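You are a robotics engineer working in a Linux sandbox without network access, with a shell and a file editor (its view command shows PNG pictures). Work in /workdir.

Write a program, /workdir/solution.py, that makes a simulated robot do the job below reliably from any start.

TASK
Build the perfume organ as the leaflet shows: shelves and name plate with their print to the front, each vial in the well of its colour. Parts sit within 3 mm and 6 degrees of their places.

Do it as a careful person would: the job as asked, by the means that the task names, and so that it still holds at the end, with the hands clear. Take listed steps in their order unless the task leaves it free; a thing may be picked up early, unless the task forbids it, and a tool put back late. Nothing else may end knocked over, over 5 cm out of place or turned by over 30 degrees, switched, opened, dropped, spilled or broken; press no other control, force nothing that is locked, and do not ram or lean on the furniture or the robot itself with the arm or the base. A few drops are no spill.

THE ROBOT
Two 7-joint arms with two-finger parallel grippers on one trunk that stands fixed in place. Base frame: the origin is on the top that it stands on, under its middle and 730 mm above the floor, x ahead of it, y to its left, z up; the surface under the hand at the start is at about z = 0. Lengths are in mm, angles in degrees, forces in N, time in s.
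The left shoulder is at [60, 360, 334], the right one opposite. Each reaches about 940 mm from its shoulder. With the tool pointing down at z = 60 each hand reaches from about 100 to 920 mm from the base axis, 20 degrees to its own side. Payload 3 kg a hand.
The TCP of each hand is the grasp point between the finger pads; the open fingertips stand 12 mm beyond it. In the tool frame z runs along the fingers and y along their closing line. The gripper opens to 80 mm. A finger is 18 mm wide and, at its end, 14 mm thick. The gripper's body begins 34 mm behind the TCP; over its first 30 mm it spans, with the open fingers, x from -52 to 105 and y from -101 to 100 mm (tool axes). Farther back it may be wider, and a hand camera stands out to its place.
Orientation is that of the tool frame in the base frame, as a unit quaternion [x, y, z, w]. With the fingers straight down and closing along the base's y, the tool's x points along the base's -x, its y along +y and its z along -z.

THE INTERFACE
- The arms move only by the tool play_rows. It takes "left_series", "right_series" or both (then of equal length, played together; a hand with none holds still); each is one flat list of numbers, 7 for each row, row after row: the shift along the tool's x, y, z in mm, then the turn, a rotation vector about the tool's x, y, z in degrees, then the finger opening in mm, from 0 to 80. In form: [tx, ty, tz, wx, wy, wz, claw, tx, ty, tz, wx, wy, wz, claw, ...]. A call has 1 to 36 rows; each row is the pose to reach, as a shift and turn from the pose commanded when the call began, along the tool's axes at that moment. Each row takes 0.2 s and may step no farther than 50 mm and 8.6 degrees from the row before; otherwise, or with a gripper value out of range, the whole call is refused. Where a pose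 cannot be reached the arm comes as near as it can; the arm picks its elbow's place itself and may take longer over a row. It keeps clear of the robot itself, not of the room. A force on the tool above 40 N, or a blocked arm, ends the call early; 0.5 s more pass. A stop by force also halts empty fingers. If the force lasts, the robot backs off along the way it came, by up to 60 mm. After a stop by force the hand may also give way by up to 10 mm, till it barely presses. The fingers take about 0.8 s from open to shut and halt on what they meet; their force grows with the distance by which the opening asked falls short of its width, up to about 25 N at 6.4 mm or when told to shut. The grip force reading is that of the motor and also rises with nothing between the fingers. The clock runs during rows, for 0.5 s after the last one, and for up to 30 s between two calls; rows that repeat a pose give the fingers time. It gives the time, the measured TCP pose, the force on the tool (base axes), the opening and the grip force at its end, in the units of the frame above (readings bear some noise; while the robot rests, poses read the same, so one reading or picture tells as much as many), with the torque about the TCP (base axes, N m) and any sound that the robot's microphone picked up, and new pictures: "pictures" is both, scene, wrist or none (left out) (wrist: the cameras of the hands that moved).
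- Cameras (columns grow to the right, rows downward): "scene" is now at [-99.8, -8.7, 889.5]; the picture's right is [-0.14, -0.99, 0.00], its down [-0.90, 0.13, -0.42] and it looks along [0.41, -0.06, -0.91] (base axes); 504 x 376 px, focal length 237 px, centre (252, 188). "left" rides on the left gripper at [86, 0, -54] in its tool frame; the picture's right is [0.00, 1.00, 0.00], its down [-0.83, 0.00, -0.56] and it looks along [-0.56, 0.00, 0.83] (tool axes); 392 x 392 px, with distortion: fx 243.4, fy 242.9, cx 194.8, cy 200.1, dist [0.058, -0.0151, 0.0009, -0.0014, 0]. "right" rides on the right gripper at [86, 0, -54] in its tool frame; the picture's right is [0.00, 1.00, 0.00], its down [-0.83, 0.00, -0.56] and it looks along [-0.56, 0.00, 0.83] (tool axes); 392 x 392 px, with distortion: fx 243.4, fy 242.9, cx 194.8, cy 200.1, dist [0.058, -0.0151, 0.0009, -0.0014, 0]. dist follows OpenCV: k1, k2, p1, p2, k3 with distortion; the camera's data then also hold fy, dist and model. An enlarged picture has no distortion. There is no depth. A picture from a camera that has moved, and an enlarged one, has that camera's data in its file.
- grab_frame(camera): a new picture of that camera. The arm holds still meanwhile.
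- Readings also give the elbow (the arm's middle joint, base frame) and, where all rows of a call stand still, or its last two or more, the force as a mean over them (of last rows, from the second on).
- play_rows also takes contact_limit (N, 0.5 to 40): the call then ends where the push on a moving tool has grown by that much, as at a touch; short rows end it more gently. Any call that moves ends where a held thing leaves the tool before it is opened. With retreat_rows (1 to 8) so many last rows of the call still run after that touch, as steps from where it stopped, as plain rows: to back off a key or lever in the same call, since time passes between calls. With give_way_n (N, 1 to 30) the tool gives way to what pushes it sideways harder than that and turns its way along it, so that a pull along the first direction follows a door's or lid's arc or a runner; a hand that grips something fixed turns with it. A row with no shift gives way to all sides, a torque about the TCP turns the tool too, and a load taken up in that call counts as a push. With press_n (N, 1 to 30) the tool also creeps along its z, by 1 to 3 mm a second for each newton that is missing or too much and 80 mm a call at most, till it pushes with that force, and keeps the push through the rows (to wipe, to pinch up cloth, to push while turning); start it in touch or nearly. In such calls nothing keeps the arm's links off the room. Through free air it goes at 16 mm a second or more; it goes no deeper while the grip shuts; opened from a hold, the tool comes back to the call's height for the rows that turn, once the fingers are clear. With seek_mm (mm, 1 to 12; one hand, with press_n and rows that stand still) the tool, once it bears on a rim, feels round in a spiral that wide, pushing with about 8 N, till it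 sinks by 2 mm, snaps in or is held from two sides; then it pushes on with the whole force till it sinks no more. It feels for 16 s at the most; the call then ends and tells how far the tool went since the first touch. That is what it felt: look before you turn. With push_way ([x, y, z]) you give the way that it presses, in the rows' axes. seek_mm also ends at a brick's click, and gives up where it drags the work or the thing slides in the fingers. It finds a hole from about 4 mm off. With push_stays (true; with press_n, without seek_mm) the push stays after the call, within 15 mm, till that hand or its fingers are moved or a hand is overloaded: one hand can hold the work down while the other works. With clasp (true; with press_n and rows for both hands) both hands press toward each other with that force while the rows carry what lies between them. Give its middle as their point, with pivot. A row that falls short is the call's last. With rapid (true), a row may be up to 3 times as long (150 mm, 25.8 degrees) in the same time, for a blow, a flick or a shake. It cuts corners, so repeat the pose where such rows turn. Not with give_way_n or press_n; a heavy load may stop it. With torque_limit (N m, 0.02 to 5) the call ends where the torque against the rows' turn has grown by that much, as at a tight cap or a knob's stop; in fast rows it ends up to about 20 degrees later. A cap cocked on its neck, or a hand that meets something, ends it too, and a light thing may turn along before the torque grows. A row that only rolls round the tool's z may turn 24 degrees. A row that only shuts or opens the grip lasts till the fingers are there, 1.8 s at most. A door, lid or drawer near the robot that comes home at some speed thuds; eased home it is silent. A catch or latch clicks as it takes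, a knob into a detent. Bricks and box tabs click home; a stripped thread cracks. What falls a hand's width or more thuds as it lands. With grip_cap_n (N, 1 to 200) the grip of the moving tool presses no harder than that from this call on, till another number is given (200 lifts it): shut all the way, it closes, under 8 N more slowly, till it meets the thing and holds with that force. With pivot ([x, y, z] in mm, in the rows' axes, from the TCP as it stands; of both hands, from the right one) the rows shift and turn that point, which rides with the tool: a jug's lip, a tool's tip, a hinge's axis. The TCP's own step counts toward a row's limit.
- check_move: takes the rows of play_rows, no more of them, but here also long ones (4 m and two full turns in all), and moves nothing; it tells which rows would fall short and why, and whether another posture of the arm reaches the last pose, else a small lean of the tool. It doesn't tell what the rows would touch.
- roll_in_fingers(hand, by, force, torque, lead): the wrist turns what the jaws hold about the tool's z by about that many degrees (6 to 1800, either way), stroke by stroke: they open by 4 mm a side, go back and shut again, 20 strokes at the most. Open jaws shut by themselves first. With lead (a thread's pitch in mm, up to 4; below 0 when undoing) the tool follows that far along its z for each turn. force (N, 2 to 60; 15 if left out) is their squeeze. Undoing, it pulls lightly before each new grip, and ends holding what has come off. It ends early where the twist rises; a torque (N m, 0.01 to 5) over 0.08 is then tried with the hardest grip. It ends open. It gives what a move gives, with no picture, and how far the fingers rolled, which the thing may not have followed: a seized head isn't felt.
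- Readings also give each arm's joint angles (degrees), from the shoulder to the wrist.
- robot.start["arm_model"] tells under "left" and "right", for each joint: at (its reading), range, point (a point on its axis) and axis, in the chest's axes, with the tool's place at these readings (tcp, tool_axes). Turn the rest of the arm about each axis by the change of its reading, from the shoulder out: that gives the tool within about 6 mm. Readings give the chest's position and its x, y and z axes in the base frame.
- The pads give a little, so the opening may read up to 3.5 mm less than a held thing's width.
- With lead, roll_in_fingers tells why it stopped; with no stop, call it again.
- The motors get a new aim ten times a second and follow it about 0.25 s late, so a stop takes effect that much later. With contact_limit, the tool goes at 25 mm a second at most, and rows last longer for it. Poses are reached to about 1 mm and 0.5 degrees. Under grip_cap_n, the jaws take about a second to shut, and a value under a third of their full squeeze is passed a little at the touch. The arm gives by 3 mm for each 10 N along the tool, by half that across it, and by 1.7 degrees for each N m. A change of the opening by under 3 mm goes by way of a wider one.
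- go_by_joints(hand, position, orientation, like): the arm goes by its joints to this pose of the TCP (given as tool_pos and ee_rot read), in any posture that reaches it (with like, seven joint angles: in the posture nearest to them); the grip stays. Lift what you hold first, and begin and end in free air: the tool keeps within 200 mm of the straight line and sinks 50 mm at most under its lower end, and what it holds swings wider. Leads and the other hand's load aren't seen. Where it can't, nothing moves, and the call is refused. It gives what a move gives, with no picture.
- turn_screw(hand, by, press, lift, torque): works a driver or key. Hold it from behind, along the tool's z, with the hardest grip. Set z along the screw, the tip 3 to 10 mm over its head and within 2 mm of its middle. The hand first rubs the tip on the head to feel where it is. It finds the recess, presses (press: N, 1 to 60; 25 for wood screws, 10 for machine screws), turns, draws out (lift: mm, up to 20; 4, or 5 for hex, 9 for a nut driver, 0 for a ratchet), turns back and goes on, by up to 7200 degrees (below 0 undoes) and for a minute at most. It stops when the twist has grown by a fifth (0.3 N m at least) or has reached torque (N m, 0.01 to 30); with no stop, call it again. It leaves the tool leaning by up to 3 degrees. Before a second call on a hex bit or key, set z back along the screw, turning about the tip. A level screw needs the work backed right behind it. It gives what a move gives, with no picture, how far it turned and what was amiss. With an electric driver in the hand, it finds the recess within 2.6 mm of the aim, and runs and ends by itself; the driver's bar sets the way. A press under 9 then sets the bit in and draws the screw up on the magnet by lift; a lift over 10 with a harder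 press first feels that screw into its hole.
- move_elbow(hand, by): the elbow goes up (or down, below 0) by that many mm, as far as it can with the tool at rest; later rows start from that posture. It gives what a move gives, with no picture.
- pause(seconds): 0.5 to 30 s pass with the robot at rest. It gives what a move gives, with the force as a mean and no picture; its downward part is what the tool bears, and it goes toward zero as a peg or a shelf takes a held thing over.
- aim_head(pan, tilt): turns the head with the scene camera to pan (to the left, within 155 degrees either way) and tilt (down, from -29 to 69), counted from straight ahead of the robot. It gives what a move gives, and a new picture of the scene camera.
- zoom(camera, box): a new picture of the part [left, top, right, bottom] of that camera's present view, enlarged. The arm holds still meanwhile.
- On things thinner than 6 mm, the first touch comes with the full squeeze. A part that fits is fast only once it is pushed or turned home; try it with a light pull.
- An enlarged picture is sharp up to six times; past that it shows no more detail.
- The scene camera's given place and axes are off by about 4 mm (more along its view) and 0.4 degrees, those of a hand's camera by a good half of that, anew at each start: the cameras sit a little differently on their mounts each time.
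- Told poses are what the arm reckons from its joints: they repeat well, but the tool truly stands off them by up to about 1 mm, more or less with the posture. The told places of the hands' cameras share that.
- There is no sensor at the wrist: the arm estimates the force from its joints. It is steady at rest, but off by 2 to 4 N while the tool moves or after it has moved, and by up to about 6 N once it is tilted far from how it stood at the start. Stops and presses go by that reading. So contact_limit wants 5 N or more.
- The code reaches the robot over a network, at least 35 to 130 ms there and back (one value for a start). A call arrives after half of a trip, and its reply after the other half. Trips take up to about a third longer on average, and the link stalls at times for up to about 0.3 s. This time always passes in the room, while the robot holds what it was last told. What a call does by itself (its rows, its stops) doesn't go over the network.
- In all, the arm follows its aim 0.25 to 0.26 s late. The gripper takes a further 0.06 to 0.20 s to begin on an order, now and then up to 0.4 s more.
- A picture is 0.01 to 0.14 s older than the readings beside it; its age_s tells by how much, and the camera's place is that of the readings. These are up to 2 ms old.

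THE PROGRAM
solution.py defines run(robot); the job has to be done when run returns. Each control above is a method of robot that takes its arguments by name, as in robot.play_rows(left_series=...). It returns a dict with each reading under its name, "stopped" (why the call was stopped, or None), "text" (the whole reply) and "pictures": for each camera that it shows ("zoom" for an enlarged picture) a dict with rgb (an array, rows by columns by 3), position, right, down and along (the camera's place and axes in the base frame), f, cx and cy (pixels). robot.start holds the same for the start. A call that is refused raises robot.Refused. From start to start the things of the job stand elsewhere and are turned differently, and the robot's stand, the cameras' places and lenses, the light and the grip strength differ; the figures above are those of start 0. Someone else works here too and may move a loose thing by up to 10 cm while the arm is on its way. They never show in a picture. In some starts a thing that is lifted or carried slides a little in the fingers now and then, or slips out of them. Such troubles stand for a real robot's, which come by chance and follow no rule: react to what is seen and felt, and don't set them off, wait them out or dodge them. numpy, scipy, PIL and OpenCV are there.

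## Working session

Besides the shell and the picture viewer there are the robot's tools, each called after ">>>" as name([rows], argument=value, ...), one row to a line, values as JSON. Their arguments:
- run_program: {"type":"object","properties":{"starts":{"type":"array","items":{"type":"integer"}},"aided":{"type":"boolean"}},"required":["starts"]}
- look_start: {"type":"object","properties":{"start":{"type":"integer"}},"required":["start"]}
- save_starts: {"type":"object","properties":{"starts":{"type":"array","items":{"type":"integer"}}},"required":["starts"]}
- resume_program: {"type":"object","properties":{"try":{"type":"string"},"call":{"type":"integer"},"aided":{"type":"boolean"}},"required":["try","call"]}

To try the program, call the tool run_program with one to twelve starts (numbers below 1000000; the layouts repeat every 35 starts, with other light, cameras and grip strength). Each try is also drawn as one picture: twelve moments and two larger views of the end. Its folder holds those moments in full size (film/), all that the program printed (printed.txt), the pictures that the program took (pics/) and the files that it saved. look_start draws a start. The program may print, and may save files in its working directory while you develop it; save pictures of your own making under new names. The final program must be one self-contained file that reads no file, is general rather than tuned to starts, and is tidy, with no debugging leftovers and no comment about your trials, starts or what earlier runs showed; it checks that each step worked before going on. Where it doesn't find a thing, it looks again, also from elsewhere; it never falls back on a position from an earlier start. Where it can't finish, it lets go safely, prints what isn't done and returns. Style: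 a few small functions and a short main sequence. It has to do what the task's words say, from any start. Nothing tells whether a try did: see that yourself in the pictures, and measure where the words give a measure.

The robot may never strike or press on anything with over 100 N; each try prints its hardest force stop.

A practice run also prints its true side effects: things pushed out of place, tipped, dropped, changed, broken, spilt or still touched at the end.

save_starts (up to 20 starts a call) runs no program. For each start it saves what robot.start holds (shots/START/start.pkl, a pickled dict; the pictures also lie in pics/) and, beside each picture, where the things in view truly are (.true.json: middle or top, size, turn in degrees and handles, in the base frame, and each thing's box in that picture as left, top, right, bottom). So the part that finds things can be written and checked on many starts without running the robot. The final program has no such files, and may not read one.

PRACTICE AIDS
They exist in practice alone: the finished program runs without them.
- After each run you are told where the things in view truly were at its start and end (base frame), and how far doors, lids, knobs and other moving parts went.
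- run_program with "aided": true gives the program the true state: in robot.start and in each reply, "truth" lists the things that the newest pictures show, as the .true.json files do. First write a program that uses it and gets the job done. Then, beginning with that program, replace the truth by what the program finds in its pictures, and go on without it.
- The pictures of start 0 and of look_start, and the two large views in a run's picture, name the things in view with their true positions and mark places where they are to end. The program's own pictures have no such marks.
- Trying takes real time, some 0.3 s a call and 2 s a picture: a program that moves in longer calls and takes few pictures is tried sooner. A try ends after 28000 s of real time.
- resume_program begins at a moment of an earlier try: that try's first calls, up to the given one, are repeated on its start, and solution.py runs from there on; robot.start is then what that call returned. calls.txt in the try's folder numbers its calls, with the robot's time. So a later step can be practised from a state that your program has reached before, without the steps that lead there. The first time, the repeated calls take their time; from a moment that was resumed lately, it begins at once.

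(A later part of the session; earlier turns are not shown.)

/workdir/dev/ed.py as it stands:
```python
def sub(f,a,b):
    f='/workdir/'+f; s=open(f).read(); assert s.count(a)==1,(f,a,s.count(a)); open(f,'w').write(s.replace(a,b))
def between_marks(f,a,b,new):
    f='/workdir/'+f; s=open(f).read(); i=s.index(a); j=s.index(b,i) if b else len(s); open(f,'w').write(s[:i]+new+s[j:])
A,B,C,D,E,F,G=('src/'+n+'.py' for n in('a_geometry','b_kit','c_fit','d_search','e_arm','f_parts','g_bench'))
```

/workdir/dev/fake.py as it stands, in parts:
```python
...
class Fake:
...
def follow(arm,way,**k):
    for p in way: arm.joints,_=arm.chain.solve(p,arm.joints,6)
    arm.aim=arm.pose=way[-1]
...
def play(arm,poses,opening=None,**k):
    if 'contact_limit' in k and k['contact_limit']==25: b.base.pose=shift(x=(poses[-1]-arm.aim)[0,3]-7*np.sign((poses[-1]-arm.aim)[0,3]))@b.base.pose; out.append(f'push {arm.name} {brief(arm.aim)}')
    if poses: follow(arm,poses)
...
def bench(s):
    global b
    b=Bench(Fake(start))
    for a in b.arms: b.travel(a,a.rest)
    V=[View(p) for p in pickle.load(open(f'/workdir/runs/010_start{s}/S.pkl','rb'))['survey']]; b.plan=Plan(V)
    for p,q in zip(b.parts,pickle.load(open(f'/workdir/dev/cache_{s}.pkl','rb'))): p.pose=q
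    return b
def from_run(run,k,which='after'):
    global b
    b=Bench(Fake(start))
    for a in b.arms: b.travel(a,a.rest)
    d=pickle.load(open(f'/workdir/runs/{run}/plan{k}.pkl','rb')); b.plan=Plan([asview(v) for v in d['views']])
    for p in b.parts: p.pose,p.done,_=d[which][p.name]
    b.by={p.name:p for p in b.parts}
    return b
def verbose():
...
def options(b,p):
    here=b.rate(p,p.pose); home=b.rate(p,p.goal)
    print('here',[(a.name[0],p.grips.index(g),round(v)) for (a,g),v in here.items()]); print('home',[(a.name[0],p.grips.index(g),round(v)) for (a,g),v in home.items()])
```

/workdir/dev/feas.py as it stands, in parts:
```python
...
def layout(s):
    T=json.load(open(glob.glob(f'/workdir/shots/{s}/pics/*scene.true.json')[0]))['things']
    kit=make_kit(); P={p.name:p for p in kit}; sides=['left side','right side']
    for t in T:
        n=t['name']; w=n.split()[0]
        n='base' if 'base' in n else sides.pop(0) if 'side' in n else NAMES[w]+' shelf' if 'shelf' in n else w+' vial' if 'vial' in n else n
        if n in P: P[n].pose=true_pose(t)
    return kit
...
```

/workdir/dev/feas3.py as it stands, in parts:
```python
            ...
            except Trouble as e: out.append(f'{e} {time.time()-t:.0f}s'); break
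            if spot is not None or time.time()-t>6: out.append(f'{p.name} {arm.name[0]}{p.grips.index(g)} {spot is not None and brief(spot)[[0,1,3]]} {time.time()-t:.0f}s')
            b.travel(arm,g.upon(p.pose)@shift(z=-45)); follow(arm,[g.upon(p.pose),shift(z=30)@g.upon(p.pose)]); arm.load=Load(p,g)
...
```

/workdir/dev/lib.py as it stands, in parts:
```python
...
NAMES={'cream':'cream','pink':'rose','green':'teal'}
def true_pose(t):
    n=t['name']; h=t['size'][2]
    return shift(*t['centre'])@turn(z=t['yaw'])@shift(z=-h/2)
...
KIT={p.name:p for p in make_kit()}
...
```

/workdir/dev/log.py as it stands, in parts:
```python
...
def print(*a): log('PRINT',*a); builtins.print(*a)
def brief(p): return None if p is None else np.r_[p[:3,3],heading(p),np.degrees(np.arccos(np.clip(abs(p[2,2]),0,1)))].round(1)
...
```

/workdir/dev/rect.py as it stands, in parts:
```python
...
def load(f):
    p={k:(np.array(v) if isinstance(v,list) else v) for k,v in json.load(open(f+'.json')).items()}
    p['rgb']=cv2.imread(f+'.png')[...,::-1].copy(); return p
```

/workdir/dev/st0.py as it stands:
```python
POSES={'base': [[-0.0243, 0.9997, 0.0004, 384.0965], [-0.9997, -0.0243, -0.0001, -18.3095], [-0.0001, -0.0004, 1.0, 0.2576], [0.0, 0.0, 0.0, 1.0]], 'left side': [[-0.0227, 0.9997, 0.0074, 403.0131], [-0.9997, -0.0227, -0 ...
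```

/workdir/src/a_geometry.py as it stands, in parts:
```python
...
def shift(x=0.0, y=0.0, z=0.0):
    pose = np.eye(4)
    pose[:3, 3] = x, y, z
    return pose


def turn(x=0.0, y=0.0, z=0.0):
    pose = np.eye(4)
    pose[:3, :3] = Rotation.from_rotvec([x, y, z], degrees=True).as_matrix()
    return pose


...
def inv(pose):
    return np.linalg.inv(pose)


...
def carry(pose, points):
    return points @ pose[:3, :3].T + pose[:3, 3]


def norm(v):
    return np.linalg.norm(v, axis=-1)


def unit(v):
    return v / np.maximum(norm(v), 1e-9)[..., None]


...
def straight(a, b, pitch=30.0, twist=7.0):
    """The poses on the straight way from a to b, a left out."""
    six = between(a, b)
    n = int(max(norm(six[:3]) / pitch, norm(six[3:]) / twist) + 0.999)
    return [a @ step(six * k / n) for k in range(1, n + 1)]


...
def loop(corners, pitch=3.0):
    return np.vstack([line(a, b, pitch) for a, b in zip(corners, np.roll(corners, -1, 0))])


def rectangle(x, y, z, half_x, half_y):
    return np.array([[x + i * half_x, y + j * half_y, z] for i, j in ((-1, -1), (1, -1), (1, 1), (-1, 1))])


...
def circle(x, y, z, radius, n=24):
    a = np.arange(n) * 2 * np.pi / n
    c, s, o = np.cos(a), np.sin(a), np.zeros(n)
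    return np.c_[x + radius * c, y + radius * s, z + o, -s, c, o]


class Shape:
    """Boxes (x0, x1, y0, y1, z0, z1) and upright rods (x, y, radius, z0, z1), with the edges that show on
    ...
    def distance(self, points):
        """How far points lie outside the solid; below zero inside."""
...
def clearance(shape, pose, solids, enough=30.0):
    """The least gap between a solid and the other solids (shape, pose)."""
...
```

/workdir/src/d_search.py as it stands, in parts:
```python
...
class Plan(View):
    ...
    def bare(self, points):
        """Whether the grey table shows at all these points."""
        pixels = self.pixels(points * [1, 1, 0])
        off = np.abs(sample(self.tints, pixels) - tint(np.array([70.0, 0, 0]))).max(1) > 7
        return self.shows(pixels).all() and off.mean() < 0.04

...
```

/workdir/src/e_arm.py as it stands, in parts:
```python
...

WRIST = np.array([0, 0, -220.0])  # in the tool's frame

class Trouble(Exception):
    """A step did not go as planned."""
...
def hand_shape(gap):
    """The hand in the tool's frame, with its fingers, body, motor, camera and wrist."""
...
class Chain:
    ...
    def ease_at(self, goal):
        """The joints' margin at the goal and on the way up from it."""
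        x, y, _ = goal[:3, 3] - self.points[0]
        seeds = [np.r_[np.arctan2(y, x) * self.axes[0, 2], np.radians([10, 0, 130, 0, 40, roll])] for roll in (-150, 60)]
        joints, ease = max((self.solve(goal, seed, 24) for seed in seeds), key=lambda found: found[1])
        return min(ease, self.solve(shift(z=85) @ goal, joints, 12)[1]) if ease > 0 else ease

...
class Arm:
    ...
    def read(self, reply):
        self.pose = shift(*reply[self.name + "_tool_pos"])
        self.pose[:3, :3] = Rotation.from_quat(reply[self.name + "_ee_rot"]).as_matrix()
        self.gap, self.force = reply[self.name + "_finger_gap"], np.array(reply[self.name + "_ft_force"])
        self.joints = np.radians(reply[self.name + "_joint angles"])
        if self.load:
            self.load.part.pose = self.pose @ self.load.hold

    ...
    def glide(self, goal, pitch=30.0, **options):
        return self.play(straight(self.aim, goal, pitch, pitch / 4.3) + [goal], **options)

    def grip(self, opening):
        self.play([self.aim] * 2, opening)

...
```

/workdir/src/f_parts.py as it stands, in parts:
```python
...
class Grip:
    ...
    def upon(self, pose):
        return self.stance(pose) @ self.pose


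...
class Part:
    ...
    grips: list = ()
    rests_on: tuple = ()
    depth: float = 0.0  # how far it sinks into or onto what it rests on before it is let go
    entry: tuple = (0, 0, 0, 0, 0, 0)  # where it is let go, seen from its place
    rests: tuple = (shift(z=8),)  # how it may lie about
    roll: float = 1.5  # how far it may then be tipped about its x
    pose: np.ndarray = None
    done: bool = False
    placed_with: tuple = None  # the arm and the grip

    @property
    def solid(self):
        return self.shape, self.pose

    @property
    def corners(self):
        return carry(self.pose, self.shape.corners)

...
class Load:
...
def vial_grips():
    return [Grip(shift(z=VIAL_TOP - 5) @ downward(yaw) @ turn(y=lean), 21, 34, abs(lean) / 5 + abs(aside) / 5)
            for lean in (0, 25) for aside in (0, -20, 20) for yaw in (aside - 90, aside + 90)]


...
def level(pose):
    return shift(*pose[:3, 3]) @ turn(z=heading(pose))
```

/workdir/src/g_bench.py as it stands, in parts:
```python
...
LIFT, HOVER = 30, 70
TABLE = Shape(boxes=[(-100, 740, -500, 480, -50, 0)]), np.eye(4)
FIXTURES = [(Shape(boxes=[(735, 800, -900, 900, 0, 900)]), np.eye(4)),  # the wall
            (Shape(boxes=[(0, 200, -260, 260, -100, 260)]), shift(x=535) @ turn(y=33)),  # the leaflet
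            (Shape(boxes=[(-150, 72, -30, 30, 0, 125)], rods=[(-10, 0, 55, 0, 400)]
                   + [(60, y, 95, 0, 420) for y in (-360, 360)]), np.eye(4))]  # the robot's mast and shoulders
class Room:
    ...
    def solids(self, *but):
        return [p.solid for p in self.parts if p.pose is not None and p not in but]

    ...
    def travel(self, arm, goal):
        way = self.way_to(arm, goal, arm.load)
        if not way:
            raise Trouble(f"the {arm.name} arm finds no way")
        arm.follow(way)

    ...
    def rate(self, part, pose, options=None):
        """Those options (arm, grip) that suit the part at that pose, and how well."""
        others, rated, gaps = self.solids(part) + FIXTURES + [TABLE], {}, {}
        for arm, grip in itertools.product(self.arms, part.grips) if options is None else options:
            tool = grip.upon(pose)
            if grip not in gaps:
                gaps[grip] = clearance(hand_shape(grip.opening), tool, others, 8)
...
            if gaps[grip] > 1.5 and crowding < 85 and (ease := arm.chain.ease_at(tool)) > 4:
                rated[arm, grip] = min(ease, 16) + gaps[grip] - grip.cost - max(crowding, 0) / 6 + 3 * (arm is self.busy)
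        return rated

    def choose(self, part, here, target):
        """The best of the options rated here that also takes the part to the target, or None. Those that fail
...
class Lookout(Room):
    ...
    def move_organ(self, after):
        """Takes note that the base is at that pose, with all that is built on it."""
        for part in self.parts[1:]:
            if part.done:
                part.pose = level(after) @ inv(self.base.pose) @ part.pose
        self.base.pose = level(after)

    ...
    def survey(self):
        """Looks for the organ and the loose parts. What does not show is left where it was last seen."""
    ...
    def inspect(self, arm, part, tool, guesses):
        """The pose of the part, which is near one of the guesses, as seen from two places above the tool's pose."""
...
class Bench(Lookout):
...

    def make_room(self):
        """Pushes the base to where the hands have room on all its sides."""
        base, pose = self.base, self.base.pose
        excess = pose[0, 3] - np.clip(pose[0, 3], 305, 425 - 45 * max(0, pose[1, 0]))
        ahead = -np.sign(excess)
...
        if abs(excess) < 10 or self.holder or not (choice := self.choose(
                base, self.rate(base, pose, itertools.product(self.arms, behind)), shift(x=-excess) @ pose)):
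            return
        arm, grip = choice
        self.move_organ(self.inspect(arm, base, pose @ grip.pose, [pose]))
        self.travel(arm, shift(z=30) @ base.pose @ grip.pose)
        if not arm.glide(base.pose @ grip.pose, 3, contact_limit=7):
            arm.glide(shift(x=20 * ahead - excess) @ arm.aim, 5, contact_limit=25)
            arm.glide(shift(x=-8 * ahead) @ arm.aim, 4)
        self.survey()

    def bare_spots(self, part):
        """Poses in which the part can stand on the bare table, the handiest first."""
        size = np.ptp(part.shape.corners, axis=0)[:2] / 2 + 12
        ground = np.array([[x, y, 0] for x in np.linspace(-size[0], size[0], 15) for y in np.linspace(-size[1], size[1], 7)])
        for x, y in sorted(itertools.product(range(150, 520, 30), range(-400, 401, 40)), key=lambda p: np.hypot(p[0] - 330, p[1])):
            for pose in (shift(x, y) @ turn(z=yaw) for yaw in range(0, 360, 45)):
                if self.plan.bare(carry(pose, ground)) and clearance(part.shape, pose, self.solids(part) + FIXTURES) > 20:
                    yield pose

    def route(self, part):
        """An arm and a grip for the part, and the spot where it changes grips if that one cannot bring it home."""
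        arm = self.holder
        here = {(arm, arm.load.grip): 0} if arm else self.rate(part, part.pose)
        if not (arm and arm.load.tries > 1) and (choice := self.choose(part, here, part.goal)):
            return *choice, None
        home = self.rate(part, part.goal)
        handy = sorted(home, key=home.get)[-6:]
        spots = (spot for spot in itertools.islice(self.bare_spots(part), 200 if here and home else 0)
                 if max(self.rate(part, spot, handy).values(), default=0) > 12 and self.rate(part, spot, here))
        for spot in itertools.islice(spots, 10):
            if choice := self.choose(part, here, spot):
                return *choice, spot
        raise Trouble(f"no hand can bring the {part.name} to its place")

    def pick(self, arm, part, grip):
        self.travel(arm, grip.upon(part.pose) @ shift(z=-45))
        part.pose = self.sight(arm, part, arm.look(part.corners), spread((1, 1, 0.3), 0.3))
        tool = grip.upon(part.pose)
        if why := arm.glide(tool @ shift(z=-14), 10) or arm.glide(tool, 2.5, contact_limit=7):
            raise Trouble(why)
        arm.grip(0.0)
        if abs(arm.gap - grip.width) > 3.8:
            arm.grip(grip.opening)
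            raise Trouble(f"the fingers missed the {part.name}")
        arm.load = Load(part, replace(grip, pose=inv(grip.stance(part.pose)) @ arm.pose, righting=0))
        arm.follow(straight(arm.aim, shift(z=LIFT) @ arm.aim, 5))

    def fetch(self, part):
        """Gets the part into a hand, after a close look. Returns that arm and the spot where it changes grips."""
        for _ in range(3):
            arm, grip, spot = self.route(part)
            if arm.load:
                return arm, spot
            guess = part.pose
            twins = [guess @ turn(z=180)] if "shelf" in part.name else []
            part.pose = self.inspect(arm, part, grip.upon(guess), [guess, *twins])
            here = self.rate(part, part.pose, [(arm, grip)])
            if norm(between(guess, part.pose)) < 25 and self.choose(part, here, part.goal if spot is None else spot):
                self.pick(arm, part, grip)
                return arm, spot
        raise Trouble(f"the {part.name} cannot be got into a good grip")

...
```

View /workdir/runs/023_start10/room.png

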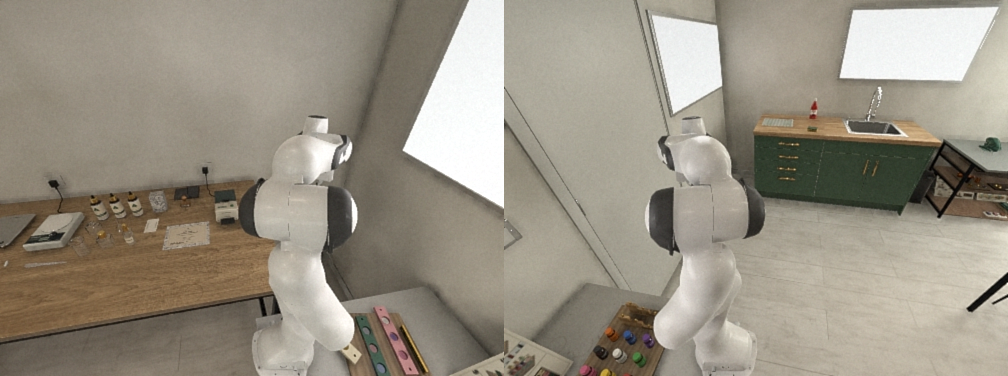

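```bash
cd /workdir && python3 - <<'EOF'
import cv2,glob,numpy as np
ims=[cv2.resize(cv2.imread(glob.glob(f'shots/{s}/**/*scene.png',recursive=True)[0]),(378,282)) for s in range(20)]
for s,im in enumerate(ims): cv2.putText(im,str(s),(5,20),0,.7,(0,0,255),2)
cv2.imwrite('dev/m.png',np.vstack([np.hstack(ims[i:i+5]) for i in range(0,20,5)]))
EOF
```

```text
(no output)
```

View /workdir/dev/m.png

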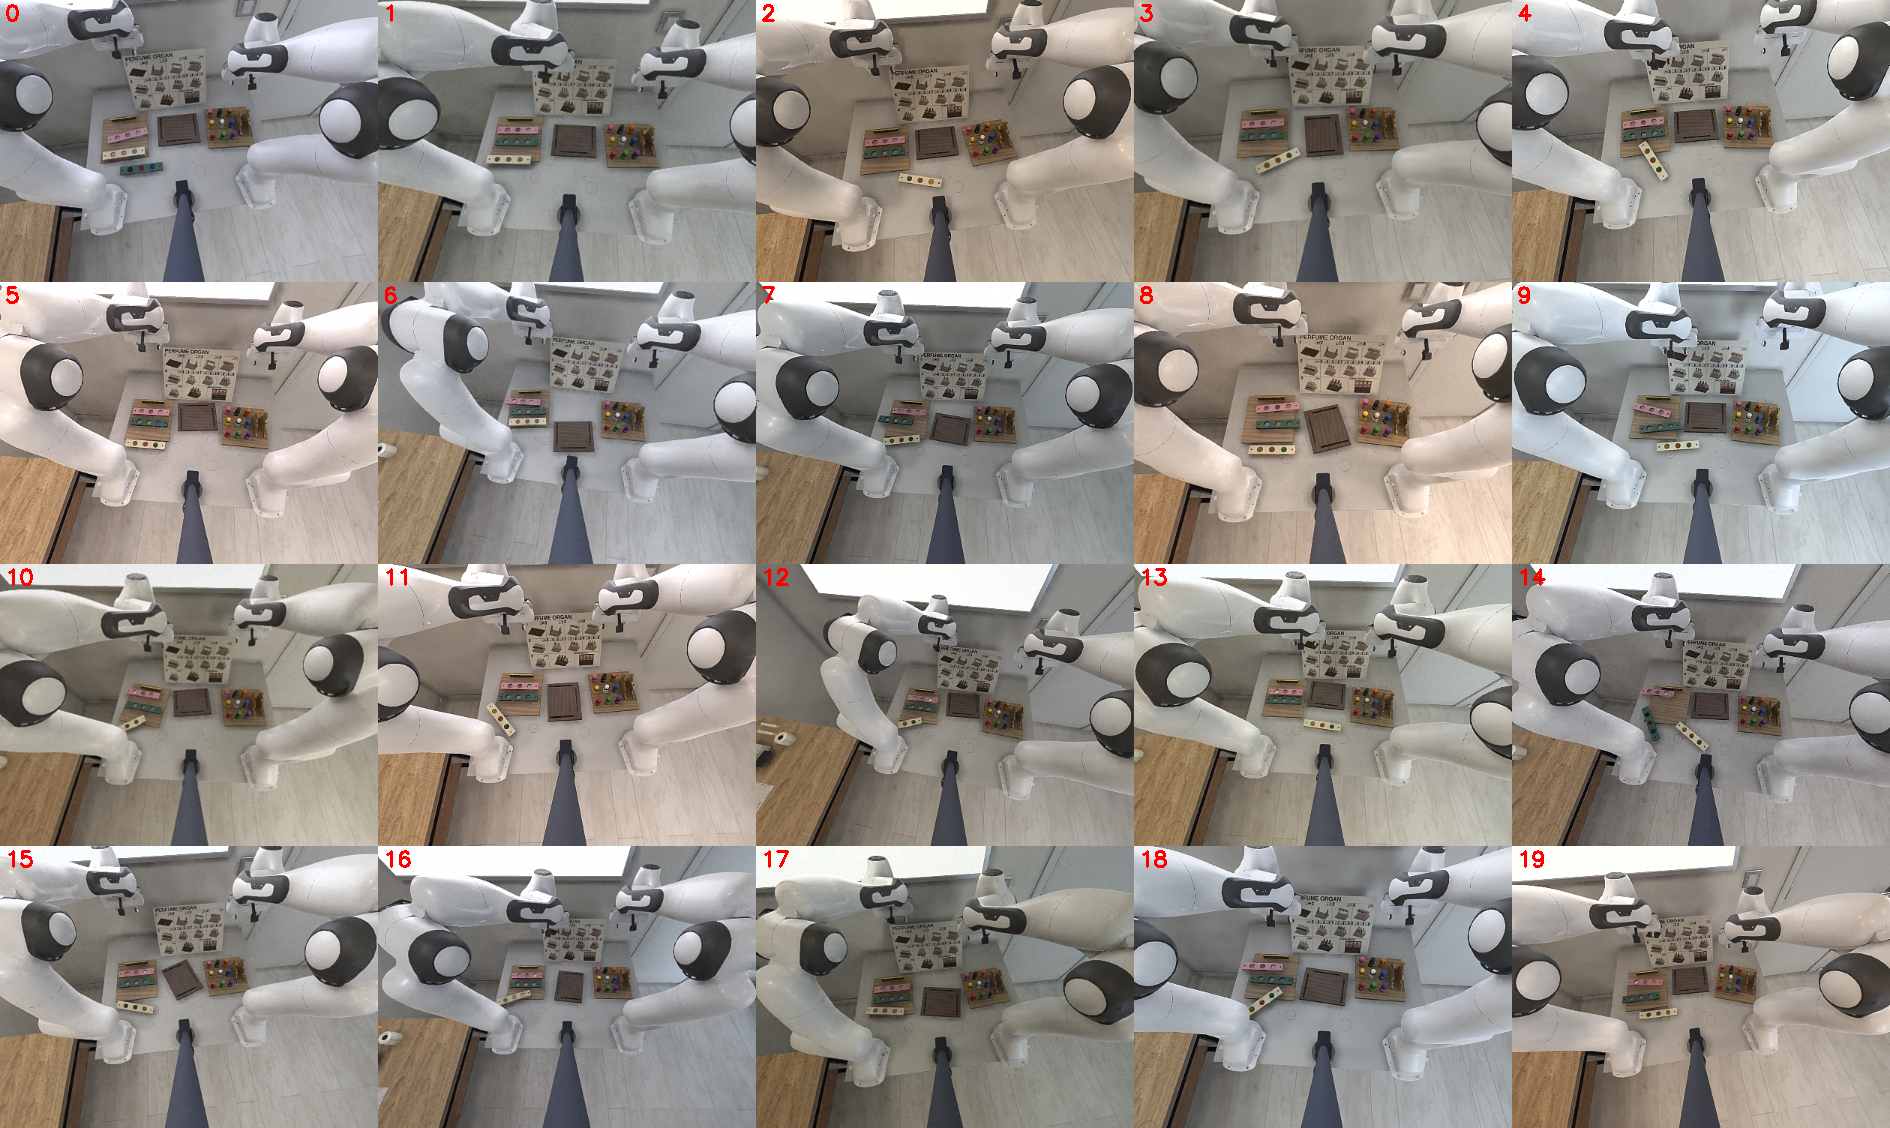

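```bash
cd /workdir/dev && python3 - <<'EOF'
from ed import *
sub(G,"            crowding = 280 - norm((carry(tool, WRIST) - arm.shoulder * [1, -1, 1])[:2])\n",
"            crowding = max([280, 230] - norm((carry(tool, np.array([WRIST, LENS])) - arm.shoulder * [1, -1, 1])[:, :2]))\n")
sub(E,"WRIST = np.array([0, 0, -220.0])  #","WRIST, LENS = np.array([[0, 0, -220], [86, 0, -54]])  #")
between_marks(G,'    def make_room','    def bare_spots','''    def make_room(self):
        """Pushes the base over the bare table to where the hands have room on all its sides."""
        base, pose = self.base, self.base.pose
        wanted = 350 - 35 * pose[1, 0] - pose[0, 3]
        ahead, rim = np.sign(wanted), carry(pose, loop(rectangle(0, 0, 0, 118, 95), 8.0)[:, :3])
        for length in range(0, int(abs(wanted)), 5):
            points = rim + [ahead * length, 0, 0]
            if length > 20 and not self.plan.bare(points[base.shape.distance(carry(inv(pose), points)) > 12]):
                break
        if abs(wanted) < 60 or length < 30 or self.holder:
            return
        behind = [grip for grip in base.grips if ahead * (at := (pose @ grip.pose - pose)[:2, 3])[0] < 0 and abs(at[1]) < 50]
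        if choice := self.choose(base, self.rate(base, pose, itertools.product(self.arms, behind)), shift(ahead * length) @ pose):
            self.push(*choice, ahead * length)
            self.survey()

    def push(self, arm, grip, length):
        self.move_organ(self.inspect(arm, self.base, self.base.pose @ grip.pose, [self.base.pose]))
        self.travel(arm, shift(z=30) @ self.base.pose @ grip.pose)
        if not arm.glide(self.base.pose @ grip.pose, 3, contact_limit=7):
            arm.glide(shift(length) @ arm.aim, 5, contact_limit=25)
            arm.glide(shift(-8 * np.sign(length)) @ arm.aim, 4)

''')
sub(G,"range(150, 520, 30), range(-400, 401, 40)","range(150, 520, 40), range(-400, 401, 50)")
sub(G,"200 if here and home","400 if here and home")
sub(G,'''        here = {(arm, arm.load.grip): 0} if arm else self.rate(part, part.pose)
''','''        here = {(arm, arm.load.grip): 0} if arm else self.rate(part, part.pose)
        failed = [arm for arm, _ in part.attempts]
        here = {o: rating - 8 * part.attempts.count(o) for o, rating in here.items() if failed.count(o[0]) < 2} or here
''')
sub(G,'''            guess = part.pose
            twins''','''            part.attempts += ((arm, grip),)
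            guess = part.pose
            twins''')
sub(G,'''        arm.load = Load(part, replace(''','''        part.attempts = ()
        arm.load = Load(part, replace(''')
sub(G,'''        arm.follow(straight(arm.aim, shift(z=LIFT) @ arm.aim, 5))
''','''        arm.follow(straight(arm.aim, shift(z=LIFT) @ arm.aim, 5) + [shift(z=LIFT) @ arm.aim])
        if not arm.holds:
            raise Trouble(f"the {part.name} has slipped")
''')
sub(F,"    placed_with: tuple = None  # the arm and the grip\n","    attempts: tuple = ()  # the arms and grips that have failed to get it\n    placed_with: tuple = None  # the arm and the grip\n")
EOF
python3 - <<'EOF'
import json,glob
for s in (0,6,10):
    t=json.load(open(glob.glob(f'/workdir/shots/{s}/**/*scene*.true.json',recursive=True)[0])); t=t if isinstance(t,list) else t.get('things',t)
    print([ (x['name'],x.get('centre'),x.get('size'),x.get('yaw')) for x in t if not any(k in x['name'] for k in('vial','shelf','side'))])
EOF
```

```text
[('organ base', [382.0, -19.0, 8.0], [230.0, 184.0, 16.0], -92.0), ('name plate', [485.0, 280.0, 21.0], [140.0, 6.0, 34.0], -90.0)]
[('organ base', [211.0, 8.0, 8.0], [230.0, 184.0, 16.0], -82.0), ('name plate', [467.0, 321.0, 21.0], [140.0, 6.0, 34.0], -81.0)]
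[('organ base', [388.0, 6.0, 8.0], [230.0, 184.0, 16.0], -83.0), ('name plate', [471.0, 275.0, 21.0], [140.0, 6.0, 34.0], -100.0)]
```

```bash
cd /workdir/dev && cat > stress.py <<'EOF'
from fake import *
import json,fake
def layout(s):
    t=json.load(open(glob.glob(f'/workdir/shots/{s}/**/*scene*.true.json',recursive=True)[0])); return t if isinstance(t,list) else t.get('things',t)
class Geo:
    def __init__(s,trays): s.trays=trays
    def bare(s,p):
        ok=(p[:,0]>40)&(p[:,0]<np.where(abs(p[:,1])<260,535,640))&(abs(p[:,1])<470)&~((abs(p[:,1])>420)&(p[:,0]<330))
        for sh,po in s.trays: ok&=sh.distance(carry(inv(po),p*[1,1,0]+[0,0,1]))>3
        return ok.mean()>.96
def reaches(arm,poses):
    o=arm.shoulder*[1,-1,1]
    for p in poses:
        w,l=carry(p,np.array([WRIST,LENS]))
        if norm((w-o)[:2])<222 or norm((l-o)[:2])<170: return False
    return True
Arm.reaches=reaches
def make(seed):
    r=np.random.default_rng(seed)
    while 1:
        L,R=layout(r.integers(20)),layout(r.integers(20)); P={}
        for t in L:
            if 'shelf' in t['name']: P[NAMES[t['name'].split()[0]]+' shelf']=true_pose(t)
            if 'plate' in t['name']: P['name plate']=true_pose(t)
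        sides=[true_pose(t) for t in R if 'side' in t['name']]
        for t in R:
            if 'vial' in t['name']: P[t['name'].split()[0]+' vial']=true_pose(t)
        if len(sides)<2 or len(P)<13: continue
        P['left side'],P['right side']=sides
        trays=[(Shape([(-128,128,-138,138,0,12)]),level(P['name plate'])@shift(y=-107,z=-4)),(Shape([(-128,128,-128,128,0,12)]),level(P['white vial'])@shift(45,0,-9))]
        P['base']=shift(r.uniform(200,430),r.uniform(-45,30))@turn(z=90*r.integers(4)+r.uniform(-22,22))
        sol=trays+[(KIT[n].shape,p) for n,p in P.items() if n!='base']+FIXTURES
        if clearance(KIT['base'].shape,P['base'],sol)>10: return P,trays
for seed in range(int(sys.argv[1]),int(sys.argv[2])):
    P,trays=make(seed); b=fake.b=Bench(Fake(start)); out=fake.out=[]
    for a in b.arms: b.travel(a,a.rest)
    for p in b.parts: p.pose=P[p.name]
    b.plan=Geo(trays+[(KIT[n].shape,p) for n,p in P.items() if n=='base' or 'shelf' in n]); pose=b.base.pose; b.survey=lambda:None; b.inspect=lambda arm,part,tool,g:part.pose
    b.make_room(); T=time.time()
    if out: out[:]=['push to %.0f'%b.base.pose[0,3]]; b.plan=Geo(trays+[p.solid for p in b.parts if p is b.base or 'shelf' in p.name])
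    for p in b.parts[1:]:
        for k in range(3):
            t=time.time()
            try:
                arm,g,spot=b.route(p)
                if spot is not None or time.time()-t>8: out.append(f'{p.name} {arm.name[0]}{p.grips.index(g)} {spot is not None and brief(spot)[[0,1,3]]} {time.time()-t:.0f}s')
                b.travel(arm,g.upon(p.pose)@shift(z=-45)); follow(arm,[g.upon(p.pose),shift(z=30)@g.upon(p.pose)]); arm.load=Load(p,g)
                b.travel(arm,shift(z=70)@(p.goal if spot is None else spot)@g.pose); arm.load=None
            except Trouble as e:
                out.append(f'!!! {p.name} {brief(p.pose)[[0,1,3]]}: {e} {time.time()-t:.0f}s')
                for a in b.arms: a.load=None
                break
            if spot is None: break
            p.pose=spot
        p.pose=p.seat; p.done=True
    print(seed,brief(pose)[[0,1,3]].round(),'%.0fs'%(time.time()-T),'; '.join(out),flush=True)
EOF
cat > t18.py <<'EOF'
from fake import *
import fake
for run,k in (('022_start6',1),('021_start6',1)):
    b=from_run(run,k); fake.out=[]; b.survey=lambda:None; b.inspect=lambda arm,part,tool,g:part.pose; b.make_room(); print(brief(b.base.pose),fake.out)
b=bench(5); b.survey=lambda:None; b.inspect=lambda arm,part,tool,g:part.pose; b.make_room(); print(brief(b.base.pose),fake.out)
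EOF
python3 t18.py; (timeout 540 python3 stress.py 0 16 > /tmp/a.txt 2>&1 & timeout 540 python3 stress.py 16 32 > /tmp/b.txt 2>&1; wait; cat /tmp/a.txt /tmp/b.txt)
```

```text
[372.67  12.57   1.2  -81.77   0.     0.  ] ['push left [107.78  -2.89  19.2    8.23 176.39   0.  ]']
[372.89  12.53   0.82 -81.77   0.     0.  ] ['push left [108.    -2.92  18.82   8.23 176.39   0.  ]']
[327.64  -9.18  -1.41  95.74   0.     0.  ] ['push left [108.    -2.92  18.82   8.23 176.39   0.  ]', 'push left [ 518.09    1.63   16.59 -174.26  180.      0.  ]']
0 [262. -42.  14.] 23s push to 330; name plate l1 [470.  50. -90.] 3s; name plate r1 [470.  50. -90.] 2s; name plate r1 [470.  50. -90.] 2s
1 [390. -14.  92.] 23s push to 327
2 [269.  16.  94.] 36s cream shelf r18 [430.   0.  90.] 6s
3 [ 254.   15. -108.] 18s push to 372
4 [408.  -9. -77.] 22s name plate l1 [270. -50.  90.] 1s; name plate l1 [270. -50.  90.] 2s; name plate l1 [270. -50.  90.] 2s
5 [273. -34.  88.] 34s left side l2 False 10s
6 [ 355.  -20. -172.] 24s teal shelf l40 [ 190. -100.  -90.] 6s
7 [406.  13. -99.] 15s 
8 [301. -17.  73.] 33s cream shelf r20 [190. 200.  90.] 10s
9 [380.  -4.   5.] 19s 
10 [ 248.   17. -179.] 22s push to 341; teal shelf l49 [150. -50. -90.] 6s
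11 [315.   0. 165.] 23s 
12 [201.  -4.  79.] 23s push to 304
13 [315. -26. 111.] 70s left side r5 [470.   0.   0.] 19s; cream shelf r5 [190. 200. -90.] 22s
14 [375.   9. 179.] 26s teal shelf r0 [190.   0. -90.] 3s
15 [388. -19.   3.] 21s 
16 [ 299.  -38. -175.] 18s teal shelf r0 [470.   0. -90.] 2s; !!! red vial [ 287. -184.  -87.]: no hand can bring the red vial to its place 0s
17 [208.  -2. -85.] 18s !!! teal shelf [345. 284. -88.]: no hand can bring the teal shelf to its place 1s; !!! name plate [485. 290. -88.]: no hand can bring the name plate to its place 0s
18 [348.  -2. 179.] 18s teal shelf r0 [190.   0. -90.] 2s
19 [413. -24. -98.] 19s purple vial l8 [270.   0.   0.] 3s
20 [306. -36.  -4.] 18s 
21 [339.   8.  96.] 28s purple vial l8 [470.   0.   0.] 4s
22 [ 354.  -14. -165.] 21s teal shelf r2 [150.   0.  90.] 3s
23 [296. -19.  88.] 36s !!! cream shelf [194. 272.  74.]: no hand can bring the cream shelf to its place 13s; red vial l8 [430.   0.   0.] 1s
24 [293.  -2.   3.] 17s 
25 [325.  -0.  13.] 22s purple vial l8 [ 470.   50. -135.] 4s
26 [ 346.  -32. -178.] 24s !!! teal shelf [ 235.  344. -148.]: no hand can bring the teal shelf to its place 1s; !!! red vial [ 298. -176.  -95.]: no hand can bring the red vial to its place 0s
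27 [ 304.    4. -111.] 23s push to 372; purple vial l8 [230.   0.   0.] 3s
28 [276.  16. 161.] 31s push to 329; purple vial l8 [470. -50.  90.] 3s
29 [316.  -6. 164.] 24s 
30 [275. -37. -94.] 16s push to 373
31 [216.   5.   8.] 27s !!! left side [ 388. -335.  -92.]: no hand can bring the left side to its place 0s; cream shelf r20 [430.   0. -90.] 9s
```

```bash
cd /workdir/dev && sed '/^for seed in range/,$d' stress.py > syn.py && cat >> syn.py <<'EOF'
def syn(seed,upto,base=None):
    P,trays=make(seed); b=fake.b=Bench(Fake(start)); fake.out=[]
    for a in b.arms: b.travel(a,a.rest)
    for p in b.parts: p.pose=P[p.name]
    if base: b.base.pose[0,3]=base
    b.by={p.name:p for p in b.parts}
    for p in b.parts[1:]:
        if p.name==upto: break
        p.pose=p.seat; p.done=True
    b.plan=Geo(trays+[p.solid for p in b.parts if p is b.base or 'shelf' in p.name]); return b,b.by[upto]
def why(b,p,pose):
    others=b.solids(p)+FIXTURES+[TABLE]
    for i,g in enumerate(p.grips):
        tool=g.upon(pose); gap=clearance(hand_shape(g.opening),tool,others,8)
        print(' %d g%.0f'%(i,gap),*([] if gap<1.5 else ['%s e%.0f c%.0f'%(a.name[0],a.chain.ease_at(tool),max([280, 230] - norm((carry(tool, np.array([WRIST, LENS])) - a.shoulder * [1, -1, 1])[:, :2]))) for a in b.arms]),end=';')
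    print()
EOF
cat > t18.py <<'EOF'
from syn import *
for seed,n in ((16,'red vial'),(26,'teal shelf'),(23,'cream shelf'),(31,'left side')):
    b,p=syn(seed,n); print('==',seed,n,brief(p.pose),brief(b.base.pose)); options(b,p)
    if seed in(16,26): why(b,p,p.pose)
b,p=syn(4,'name plate'); options(b,p); p.pose=shift(270,-50)@turn(z=90); options(b,p); why(b,p,p.goal); verbose(); print(b.choose(p,b.rate(p,p.pose),p.goal))
EOF
python3 t18.py
```

```text
== 16 red vial [ 287. -184.    9.  -87.    0.    0.] [ 299.07  -37.94    0.   -174.65    0.      0.  ]
here []
home [('l', 0, 24), ('l', 2, 14), ('l', 4, 14), ('l', 7, 17), ('l', 9, 11), ('r', 2, 6), ('r', 7, 18), ('r', 9, 11), ('r', 11, 15)]
 0 g-14; 1 g-14; 2 g-21; 3 g-21; 4 g-21; 5 g-21; 6 g-21; 7 g-22; 8 g-8; 9 g-13; 10 g-20; 11 g-12;
== 26 teal shelf [ 235.  344.   11. -148.    0.    0.] [ 345.89  -32.31    0.   -177.61    0.      0.  ]
here [('l', 18, 0), ('l', 19, 1), ('l', 38, 3), ('l', 39, -1), ('r', 1, 8), ('r', 10, 5), ('r', 14, -3), ('r', 19, 0), ('r', 34, -1), ('r', 39, 3)]
home [('l', 0, 24), ('l', 2, 24)]
 0 g8 l e-175 c-466 r e-17 c81; 1 g8 l e-194 c-461 r e40 c81; 2 g-10; 3 g-10; 4 g-5; 5 g-28; 6 g6 l e-51 c-452 r e31 c98; 7 g-42; 8 g8 l e2 c-473 r e-50 c78; 9 g8 l e-41 c-445 r e44 c104; 10 g8 l e-53 c-501 r e31 c40; 11 g-28; 12 g-4; 13 g-42; 14 g8 l e-131 c-467 r e37 c85; 15 g-5; 16 g8 l e-38 c-483 r e-14 c68; 17 g-34; 18 g8 l e10 c-505 r e-85 c43; 19 g8 l e6 c-478 r e37 c67; 20 g8 l e-36 c-536 r e-14 c-1; 21 g-5; 22 g-4; 23 g-34; 24 g-22; 25 g-57; 26 g-10; 27 g-83; 28 g1; 29 g-22; 30 g-5; 31 g-57; 32 g-4; 33 g-83; 34 g8 l e-53 c-495 r e27 c55; 35 g8 l e-51 c-452 r e37 c96; 36 g8 l e3 c-512 r e-54 c36; 37 g-29; 38 g8 l e17 c-535 r e-118 c9; 39 g8 l e7 c-509 r e27 c31; 40 g8 l e3 c-568 r e-54 c-38; 41 g8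 l e-51 c-452 r e37 c96; 42 g-4; 43 g-29; 44 g-62; 45 g-90; 46 g-44; 47 g-89; 48 g-31; 49 g-62; 50 g-44; 51 g-90; 52 g-31; 53 g-89;
== 23 cream shelf [194. 272.   6.  74.   0.   0.] [295.5  -18.81   0.    88.01   0.     0.  ]
here [('r', 16, -4), ('r', 20, 0), ('r', 34, -5), ('r', 36, -4), ('r', 39, -5), ('r', 40, 2)]
home [('l', 0, 24), ('l', 1, 22), ('l', 2, 24), ('l', 3, 22), ('l', 4, 14), ('l', 5, 7), ('l', 6, 12), ('l', 8, 6), ('l', 10, 7), ('l', 13, 9), ('l', 14, 11), ('l', 15, 8), ('l', 16, 8), ('l', 18, -2), ('l', 20, 6), ('l', 22, -2), ('l', 23, 6), ('l', 24, 8), ('l', 25, -3), ('l', 26, 8), ('l', 27, -1), ('l', 28, 6), ('l', 30, 1), ('l', 33, -1), ('l', 34, 6), ('l', 35, 5), ('l', 36, -2), ('l', 37, 1), ('l', 38, -11), ('l', 39, -2), ('l', 40, -2), ('l', 41, 5), ('l', 42, -11), ('l', 43, 1), ('l', 44, -2), ('l', 46, 5), ('l', 48, 1), ('l', 50, -4), ('l', 52, -2), ('r', 0, 19), ('r', 1, 17), ('r', 2, 24), ('r', 3, 22), ('r', 4, 2), ('r', 5, 8), ('r', 8, 4), ('r', 9, 13), ('r', 10, 2), ('r', 11, 12), ('r', 13, 9), ('r', 15, 3), ('r', 19, 3), ('r', 21, 8), ('r', 23, 6), ('r', 24, 0), ('r', 25, 7), ('r', 27, 3), ('r', 28, 6), ('r', 29, 11), ('r', 30, 6), ('r', 31, 8), ('r', 33, 3), ('r', 35, -1), ('r', 37, -1), ('r', 41, 2), ('r', 43, 1), ('r', 44, -2), ('r', 45, 3), ('r', 46, 5), ('r', 47, -6), ('r', 48, 1), ('r', 49, 6), ('r', 50, 5), ('r', 51, 3), ('r', 52, 1), ('r', 53, -6)]
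== 31 left side [ 388. -335.    4.  -92.    0.    0.] [215.57   5.45   0.     7.81   0.     0.  ]
here [('l', 0, 21), ('l', 2, 18), ('l', 3, 19), ('l', 4, 16), ('r', 0, 16), ('r', 1, 18), ('r', 3, 14), ('r', 4, 11), ('r', 5, 16)]
home []
here [('l', 1, 24)]
home [('l', 0, 19), ('r', 0, 18), ('r', 1, 19)]
here [('l', 1, 18), ('r', 1, 13)]
home [('l', 0, 19), ('r', 0, 18), ('r', 1, 19)]
 0 g3 l e59 c-29 r e15 c-258; 1 g3 l e3 c-200 r e47 c-5;
 fail right None [ 220. -800.  420.  120.] [ 270.   -141.16   73.31   90.  ] 1.3s None
None
```

```bash
cd /workdir/dev && python3 - <<'EOF'
from ed import *
between_marks(G,'    def make_room','    def bare_spots','''    def free_slide(self, wanted):
        """The greater part of that shift that the base can make over bare table."""
        rim = carry(self.base.pose, loop(rectangle(0, 0, 0, 118, 95), 8.0)[:, :3])
        for share in np.linspace(20 / norm(wanted), 1, 30):
            points = rim + share * wanted
            if not self.plan.bare(points[self.base.shape.distance(carry(inv(self.base.pose), points)) > 12]):
                break
        return share * wanted

    def make_room(self):
        """Pushes the base to where the hands have room on all its sides."""
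        base, pose = self.base, self.base.pose
        wanted = 350 - 35 * pose[1, 0] - pose[0, 3]
        if abs(wanted) < 60 or self.holder:
            return
        slide = max((self.free_slide(wanted * np.array([1, slope, 0])) for slope in (0, -0.15, 0.15)), key=lambda s: abs(s[0]))
        behind = [grip for grip in base.grips for at in [(pose @ grip.pose - pose)[:3, 3]]
                  if at @ slide < 0 and abs(np.cross(at, unit(slide))[2]) < 50]
        options = self.rate(base, pose, itertools.product(self.arms, behind))
        if norm(slide) > 30 and (choice := self.choose(base, options, shift(*slide) @ pose)):
            self.push(*choice, slide)
            self.survey()

    def push(self, arm, grip, slide):
        self.move_organ(self.inspect(arm, self.base, self.base.pose @ grip.pose, [self.base.pose]))
        self.travel(arm, shift(z=LIFT) @ self.base.pose @ grip.pose)
        if not arm.glide(self.base.pose @ grip.pose, 3, contact_limit=7):
            arm.glide(shift(*slide) @ arm.aim, 5, contact_limit=25)
            arm.glide(shift(*-8 * unit(slide)) @ arm.aim, 4)

''')
between_marks(G,'    def route','    def pick','''    def halts(self, part, here):
        """Bare spots to which an option rated here can take the part and from which another takes it home."""
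        home, rated = self.rate(part, part.goal), []
        first, second = (sorted(options, key=options.get)[-6:] for options in (here, home))
        for spot in self.bare_spots(part) if first and second else ():
            if len(rated) < 16 and (onward := self.rate(part, spot, second)) and (there := self.rate(part, spot, first)):
                rated.append((min(max(min(onward[o], home[o]) for o in onward), max(there.values()) + 10), spot))
        return [spot for _, spot in sorted(rated, key=lambda r: -round(r[0] / 2))]

    def route(self, part):
        """An arm and a grip for the part, and the spot where it changes grips if that one cannot bring it home."""
        holder, failed = self.holder, [arm for arm, _ in part.attempts]
        here = {(holder, holder.load.grip): 0} if holder else self.rate(part, part.pose)
        here = {o: rating - 8 * part.attempts.count(o) for o, rating in here.items() if failed.count(o[0]) < 2} or here
        if not (holder and holder.load.tries > 1) and (choice := self.choose(part, here, part.goal)):
            return *choice, None
        for spot in self.halts(part, here):
            if choice := self.choose(part, here, spot):
                return *choice, spot
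        raise Trouble(f"no hand can bring the {part.name} to its place")

''')
sub(F,"abs(lean) / 5 + abs(aside) / 5)\n            for lean in (0, 25) for aside in (0, -20, 20)","abs(lean) / 5 + abs(aside) ** 0.5)\n            for lean in (0, 25) for aside in (0, -20, 20, -55, 55, 90)")
s=open('stress.py').read()
s=s.replace("        for k in range(3):\n","        fails=0\n        for k in range(4):\n").replace("""                out.append(f'!!!""","""                for a in b.arms: a.load=None
                if not fails:
                    fails=1; out.append('retry'); b.plan=Geo(trays+[q.solid for q in b.parts if q is b.base or 'shelf' in q.name]); before=b.base.pose; b.make_room(); after=b.base.pose; b.base.pose=before; b.move_organ(after); continue
                out.append(f'!!!""")
open('stress.py','w').write(s)
s=open('fake.py').read()
s=s.replace("shift(x=(poses[-1]-arm.aim)[0,3]-7*np.sign((poses[-1]-arm.aim)[0,3]))","shift(*(poses[-1]-arm.aim)[:3,3]*.95)").replace("out.append(f'push {arm.name} {brief(arm.aim)}')","out.append(f'push')")
open('fake.py','w').write(s)
EOF
cat > many.sh <<'EOF'
for s in "$@"; do echo $s; done | xargs -P2 -I{} sh -c 'timeout 280 python3 stress.py {} $(({}+1)) 2>&1 | tail -3'
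EOF
timeout 570 sh many.sh 0 4 16 17 23 26 31 13 8 32 33 34 35 36 37 38 39 40 41
```

```text
4 [408.  -9. -77.] 29s name plate l1 [230.   0.  90.] 5s
0 [262. -42.  14.] 47s push to 338; name plate l1 [ 150. -150.  135.] 11s; name plate l1 [150.   0. -90.] 3s; retry; !!! name plate [150.   0. -90.]: no hand can bring the name plate to its place 5s
16 [ 299.  -38. -175.] 27s teal shelf r0 [470.   0. -90.] 2s; red vial l10 [350. 100.  45.] 4s
17 [208.  -2. -85.] 25s retry; !!! teal shelf [345. 284. -88.]: no hand can bring the teal shelf to its place 1s; retry; !!! name plate [485. 290. -88.]: no hand can bring the name plate to its place 0s
26 [ 346.  -32. -178.] 38s right side l4 False 9s; retry; !!! teal shelf [ 235.  344. -148.]: no hand can bring the teal shelf to its place 1s; red vial l7 [350. 100.  90.] 6s
23 [296. -19.  88.] 64s retry; !!! cream shelf [194. 272.  74.]: no hand can bring the cream shelf to its place 15s; red vial l7 [430.   0.  45.] 4s
31 [216.   5.   8.] 31s retry; !!! left side [ 388. -335.  -92.]: no hand can bring the left side to its place 0s; cream shelf r20 [430.   0. -90.] 8s
8 [301. -17.  73.] 32s cream shelf r20 [190. 200.  90.] 5s
13 [315. -26. 111.] 66s left side r5 [470.   0.   0.] 23s; cream shelf r5 [190. 200. -90.] 11s
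32 [332. -17.  98.] 31s 
33 [394.  12.   8.] 23s 
34 [401. -27.  -1.] 27s 
35 [304.  23.  14.] 24s 
37 [ 244.  -24. -171.] 26s push to 350; teal shelf r2 [150.  50.  90.] 3s
38 [392.  -8.  -3.] 24s 
36 [276. -14.  19.] 72s push to 335; name plate l1 [ 390. -150.  180.] 12s; name plate r1 [ 390. -150.  180.] 14s; name plate r1 [ 390. -150.  180.] 13s; name plate r1 [ 390. -150.  180.] 13s
39 [324. -35.  93.] 27s 
40 [309. -20. -86.] 20s push to 381
41 [318.   0.  83.] 35s cream shelf r18 False 9s
```

```bash
cd /workdir/dev && cat > t18.py <<'EOF'
from syn import *
def top(b,name):
    im=np.full((700,1000,3),255,np.uint8)
    px=lambda p:np.c_[500-p[:,1],680-p[:,0]].astype(np.int32)
    for sh,po in b.plan.trays[:2]+b.solids()+FIXTURES[1:]:
        for q in px(carry(po,sh.wire)): cv2.circle(im,tuple(map(int,q)),1,(0,0,0),-1)
    cv2.putText(im,name,(10,40),0,1.3,(0,0,255),2); return cv2.resize(im,None,fx=.6,fy=.6,interpolation=cv2.INTER_AREA)
I=[]
for seed,n,x in ((36,'name plate',335),(17,'teal shelf',None),(26,'teal shelf',None),(23,'cream shelf',None),(31,'left side',None),(0,'name plate',338)):
    b,p=syn(seed,n,x); I.append(top(b,f'{seed} {n}'))
    if seed in (36,0):
        options(b,p); why(b,p,p.goal)
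cv2.imwrite('m.png',np.vstack([np.hstack(I[:3]),np.hstack(I[3:])]))
b,p=syn(23,'cream shelf'); verbose(); b.choose(p,b.rate(p,p.pose),p.goal)
b,p=syn(36,'name plate',335); p.pose=shift(390,-150)@turn(z=180); options(b,p);  b.choose(p,b.rate(p,p.pose),p.goal)
EOF
python3 t18.py | cut -c1-200
```

```text
here [('l', 1, 24)]
home [('l', 0, 19), ('l', 1, 9), ('r', 0, 19)]
 0 g3 l e57 c-191 r e54 c-336; 1 g3 l e51 c61 r e-104 c-283;
here [('l', 1, 24)]
home [('l', 0, 19), ('l', 1, 6), ('r', 0, 19)]
 0 g3 l e52 c-168 r e48 c-360; 1 g3 l e53 c79 r e-143 c-294;
 ok left None [622.7 180.3 335.8 180. ] [ 220.  800.  420. -120.] 0.0s (26, 38)
 ok right None [ 447.8  -334.9   265.7  -179.89] [ 220. -800.  420.  120.] 0.0s (18, 22)
here [('l', 1, 24), ('r', 1, 24)]
home [('l', 0, 19), ('l', 1, 9), ('r', 0, 19)]
 ok left None [ 220.  800.  420. -120.] [ 481.16 -150.     73.31  180.  ] 0.1s (44, 32)
 fail left 1 [ 456. -150.   66.  180.] [ 298.6  -110.89  117.21   11.13] 1.7s None
    0 0 [32, 32] True 1100000000000000000000001
    100 0 [32, 32] True 1111100000000000000001111
    200 0 [32, 32] True 1111111111111111111111111
```

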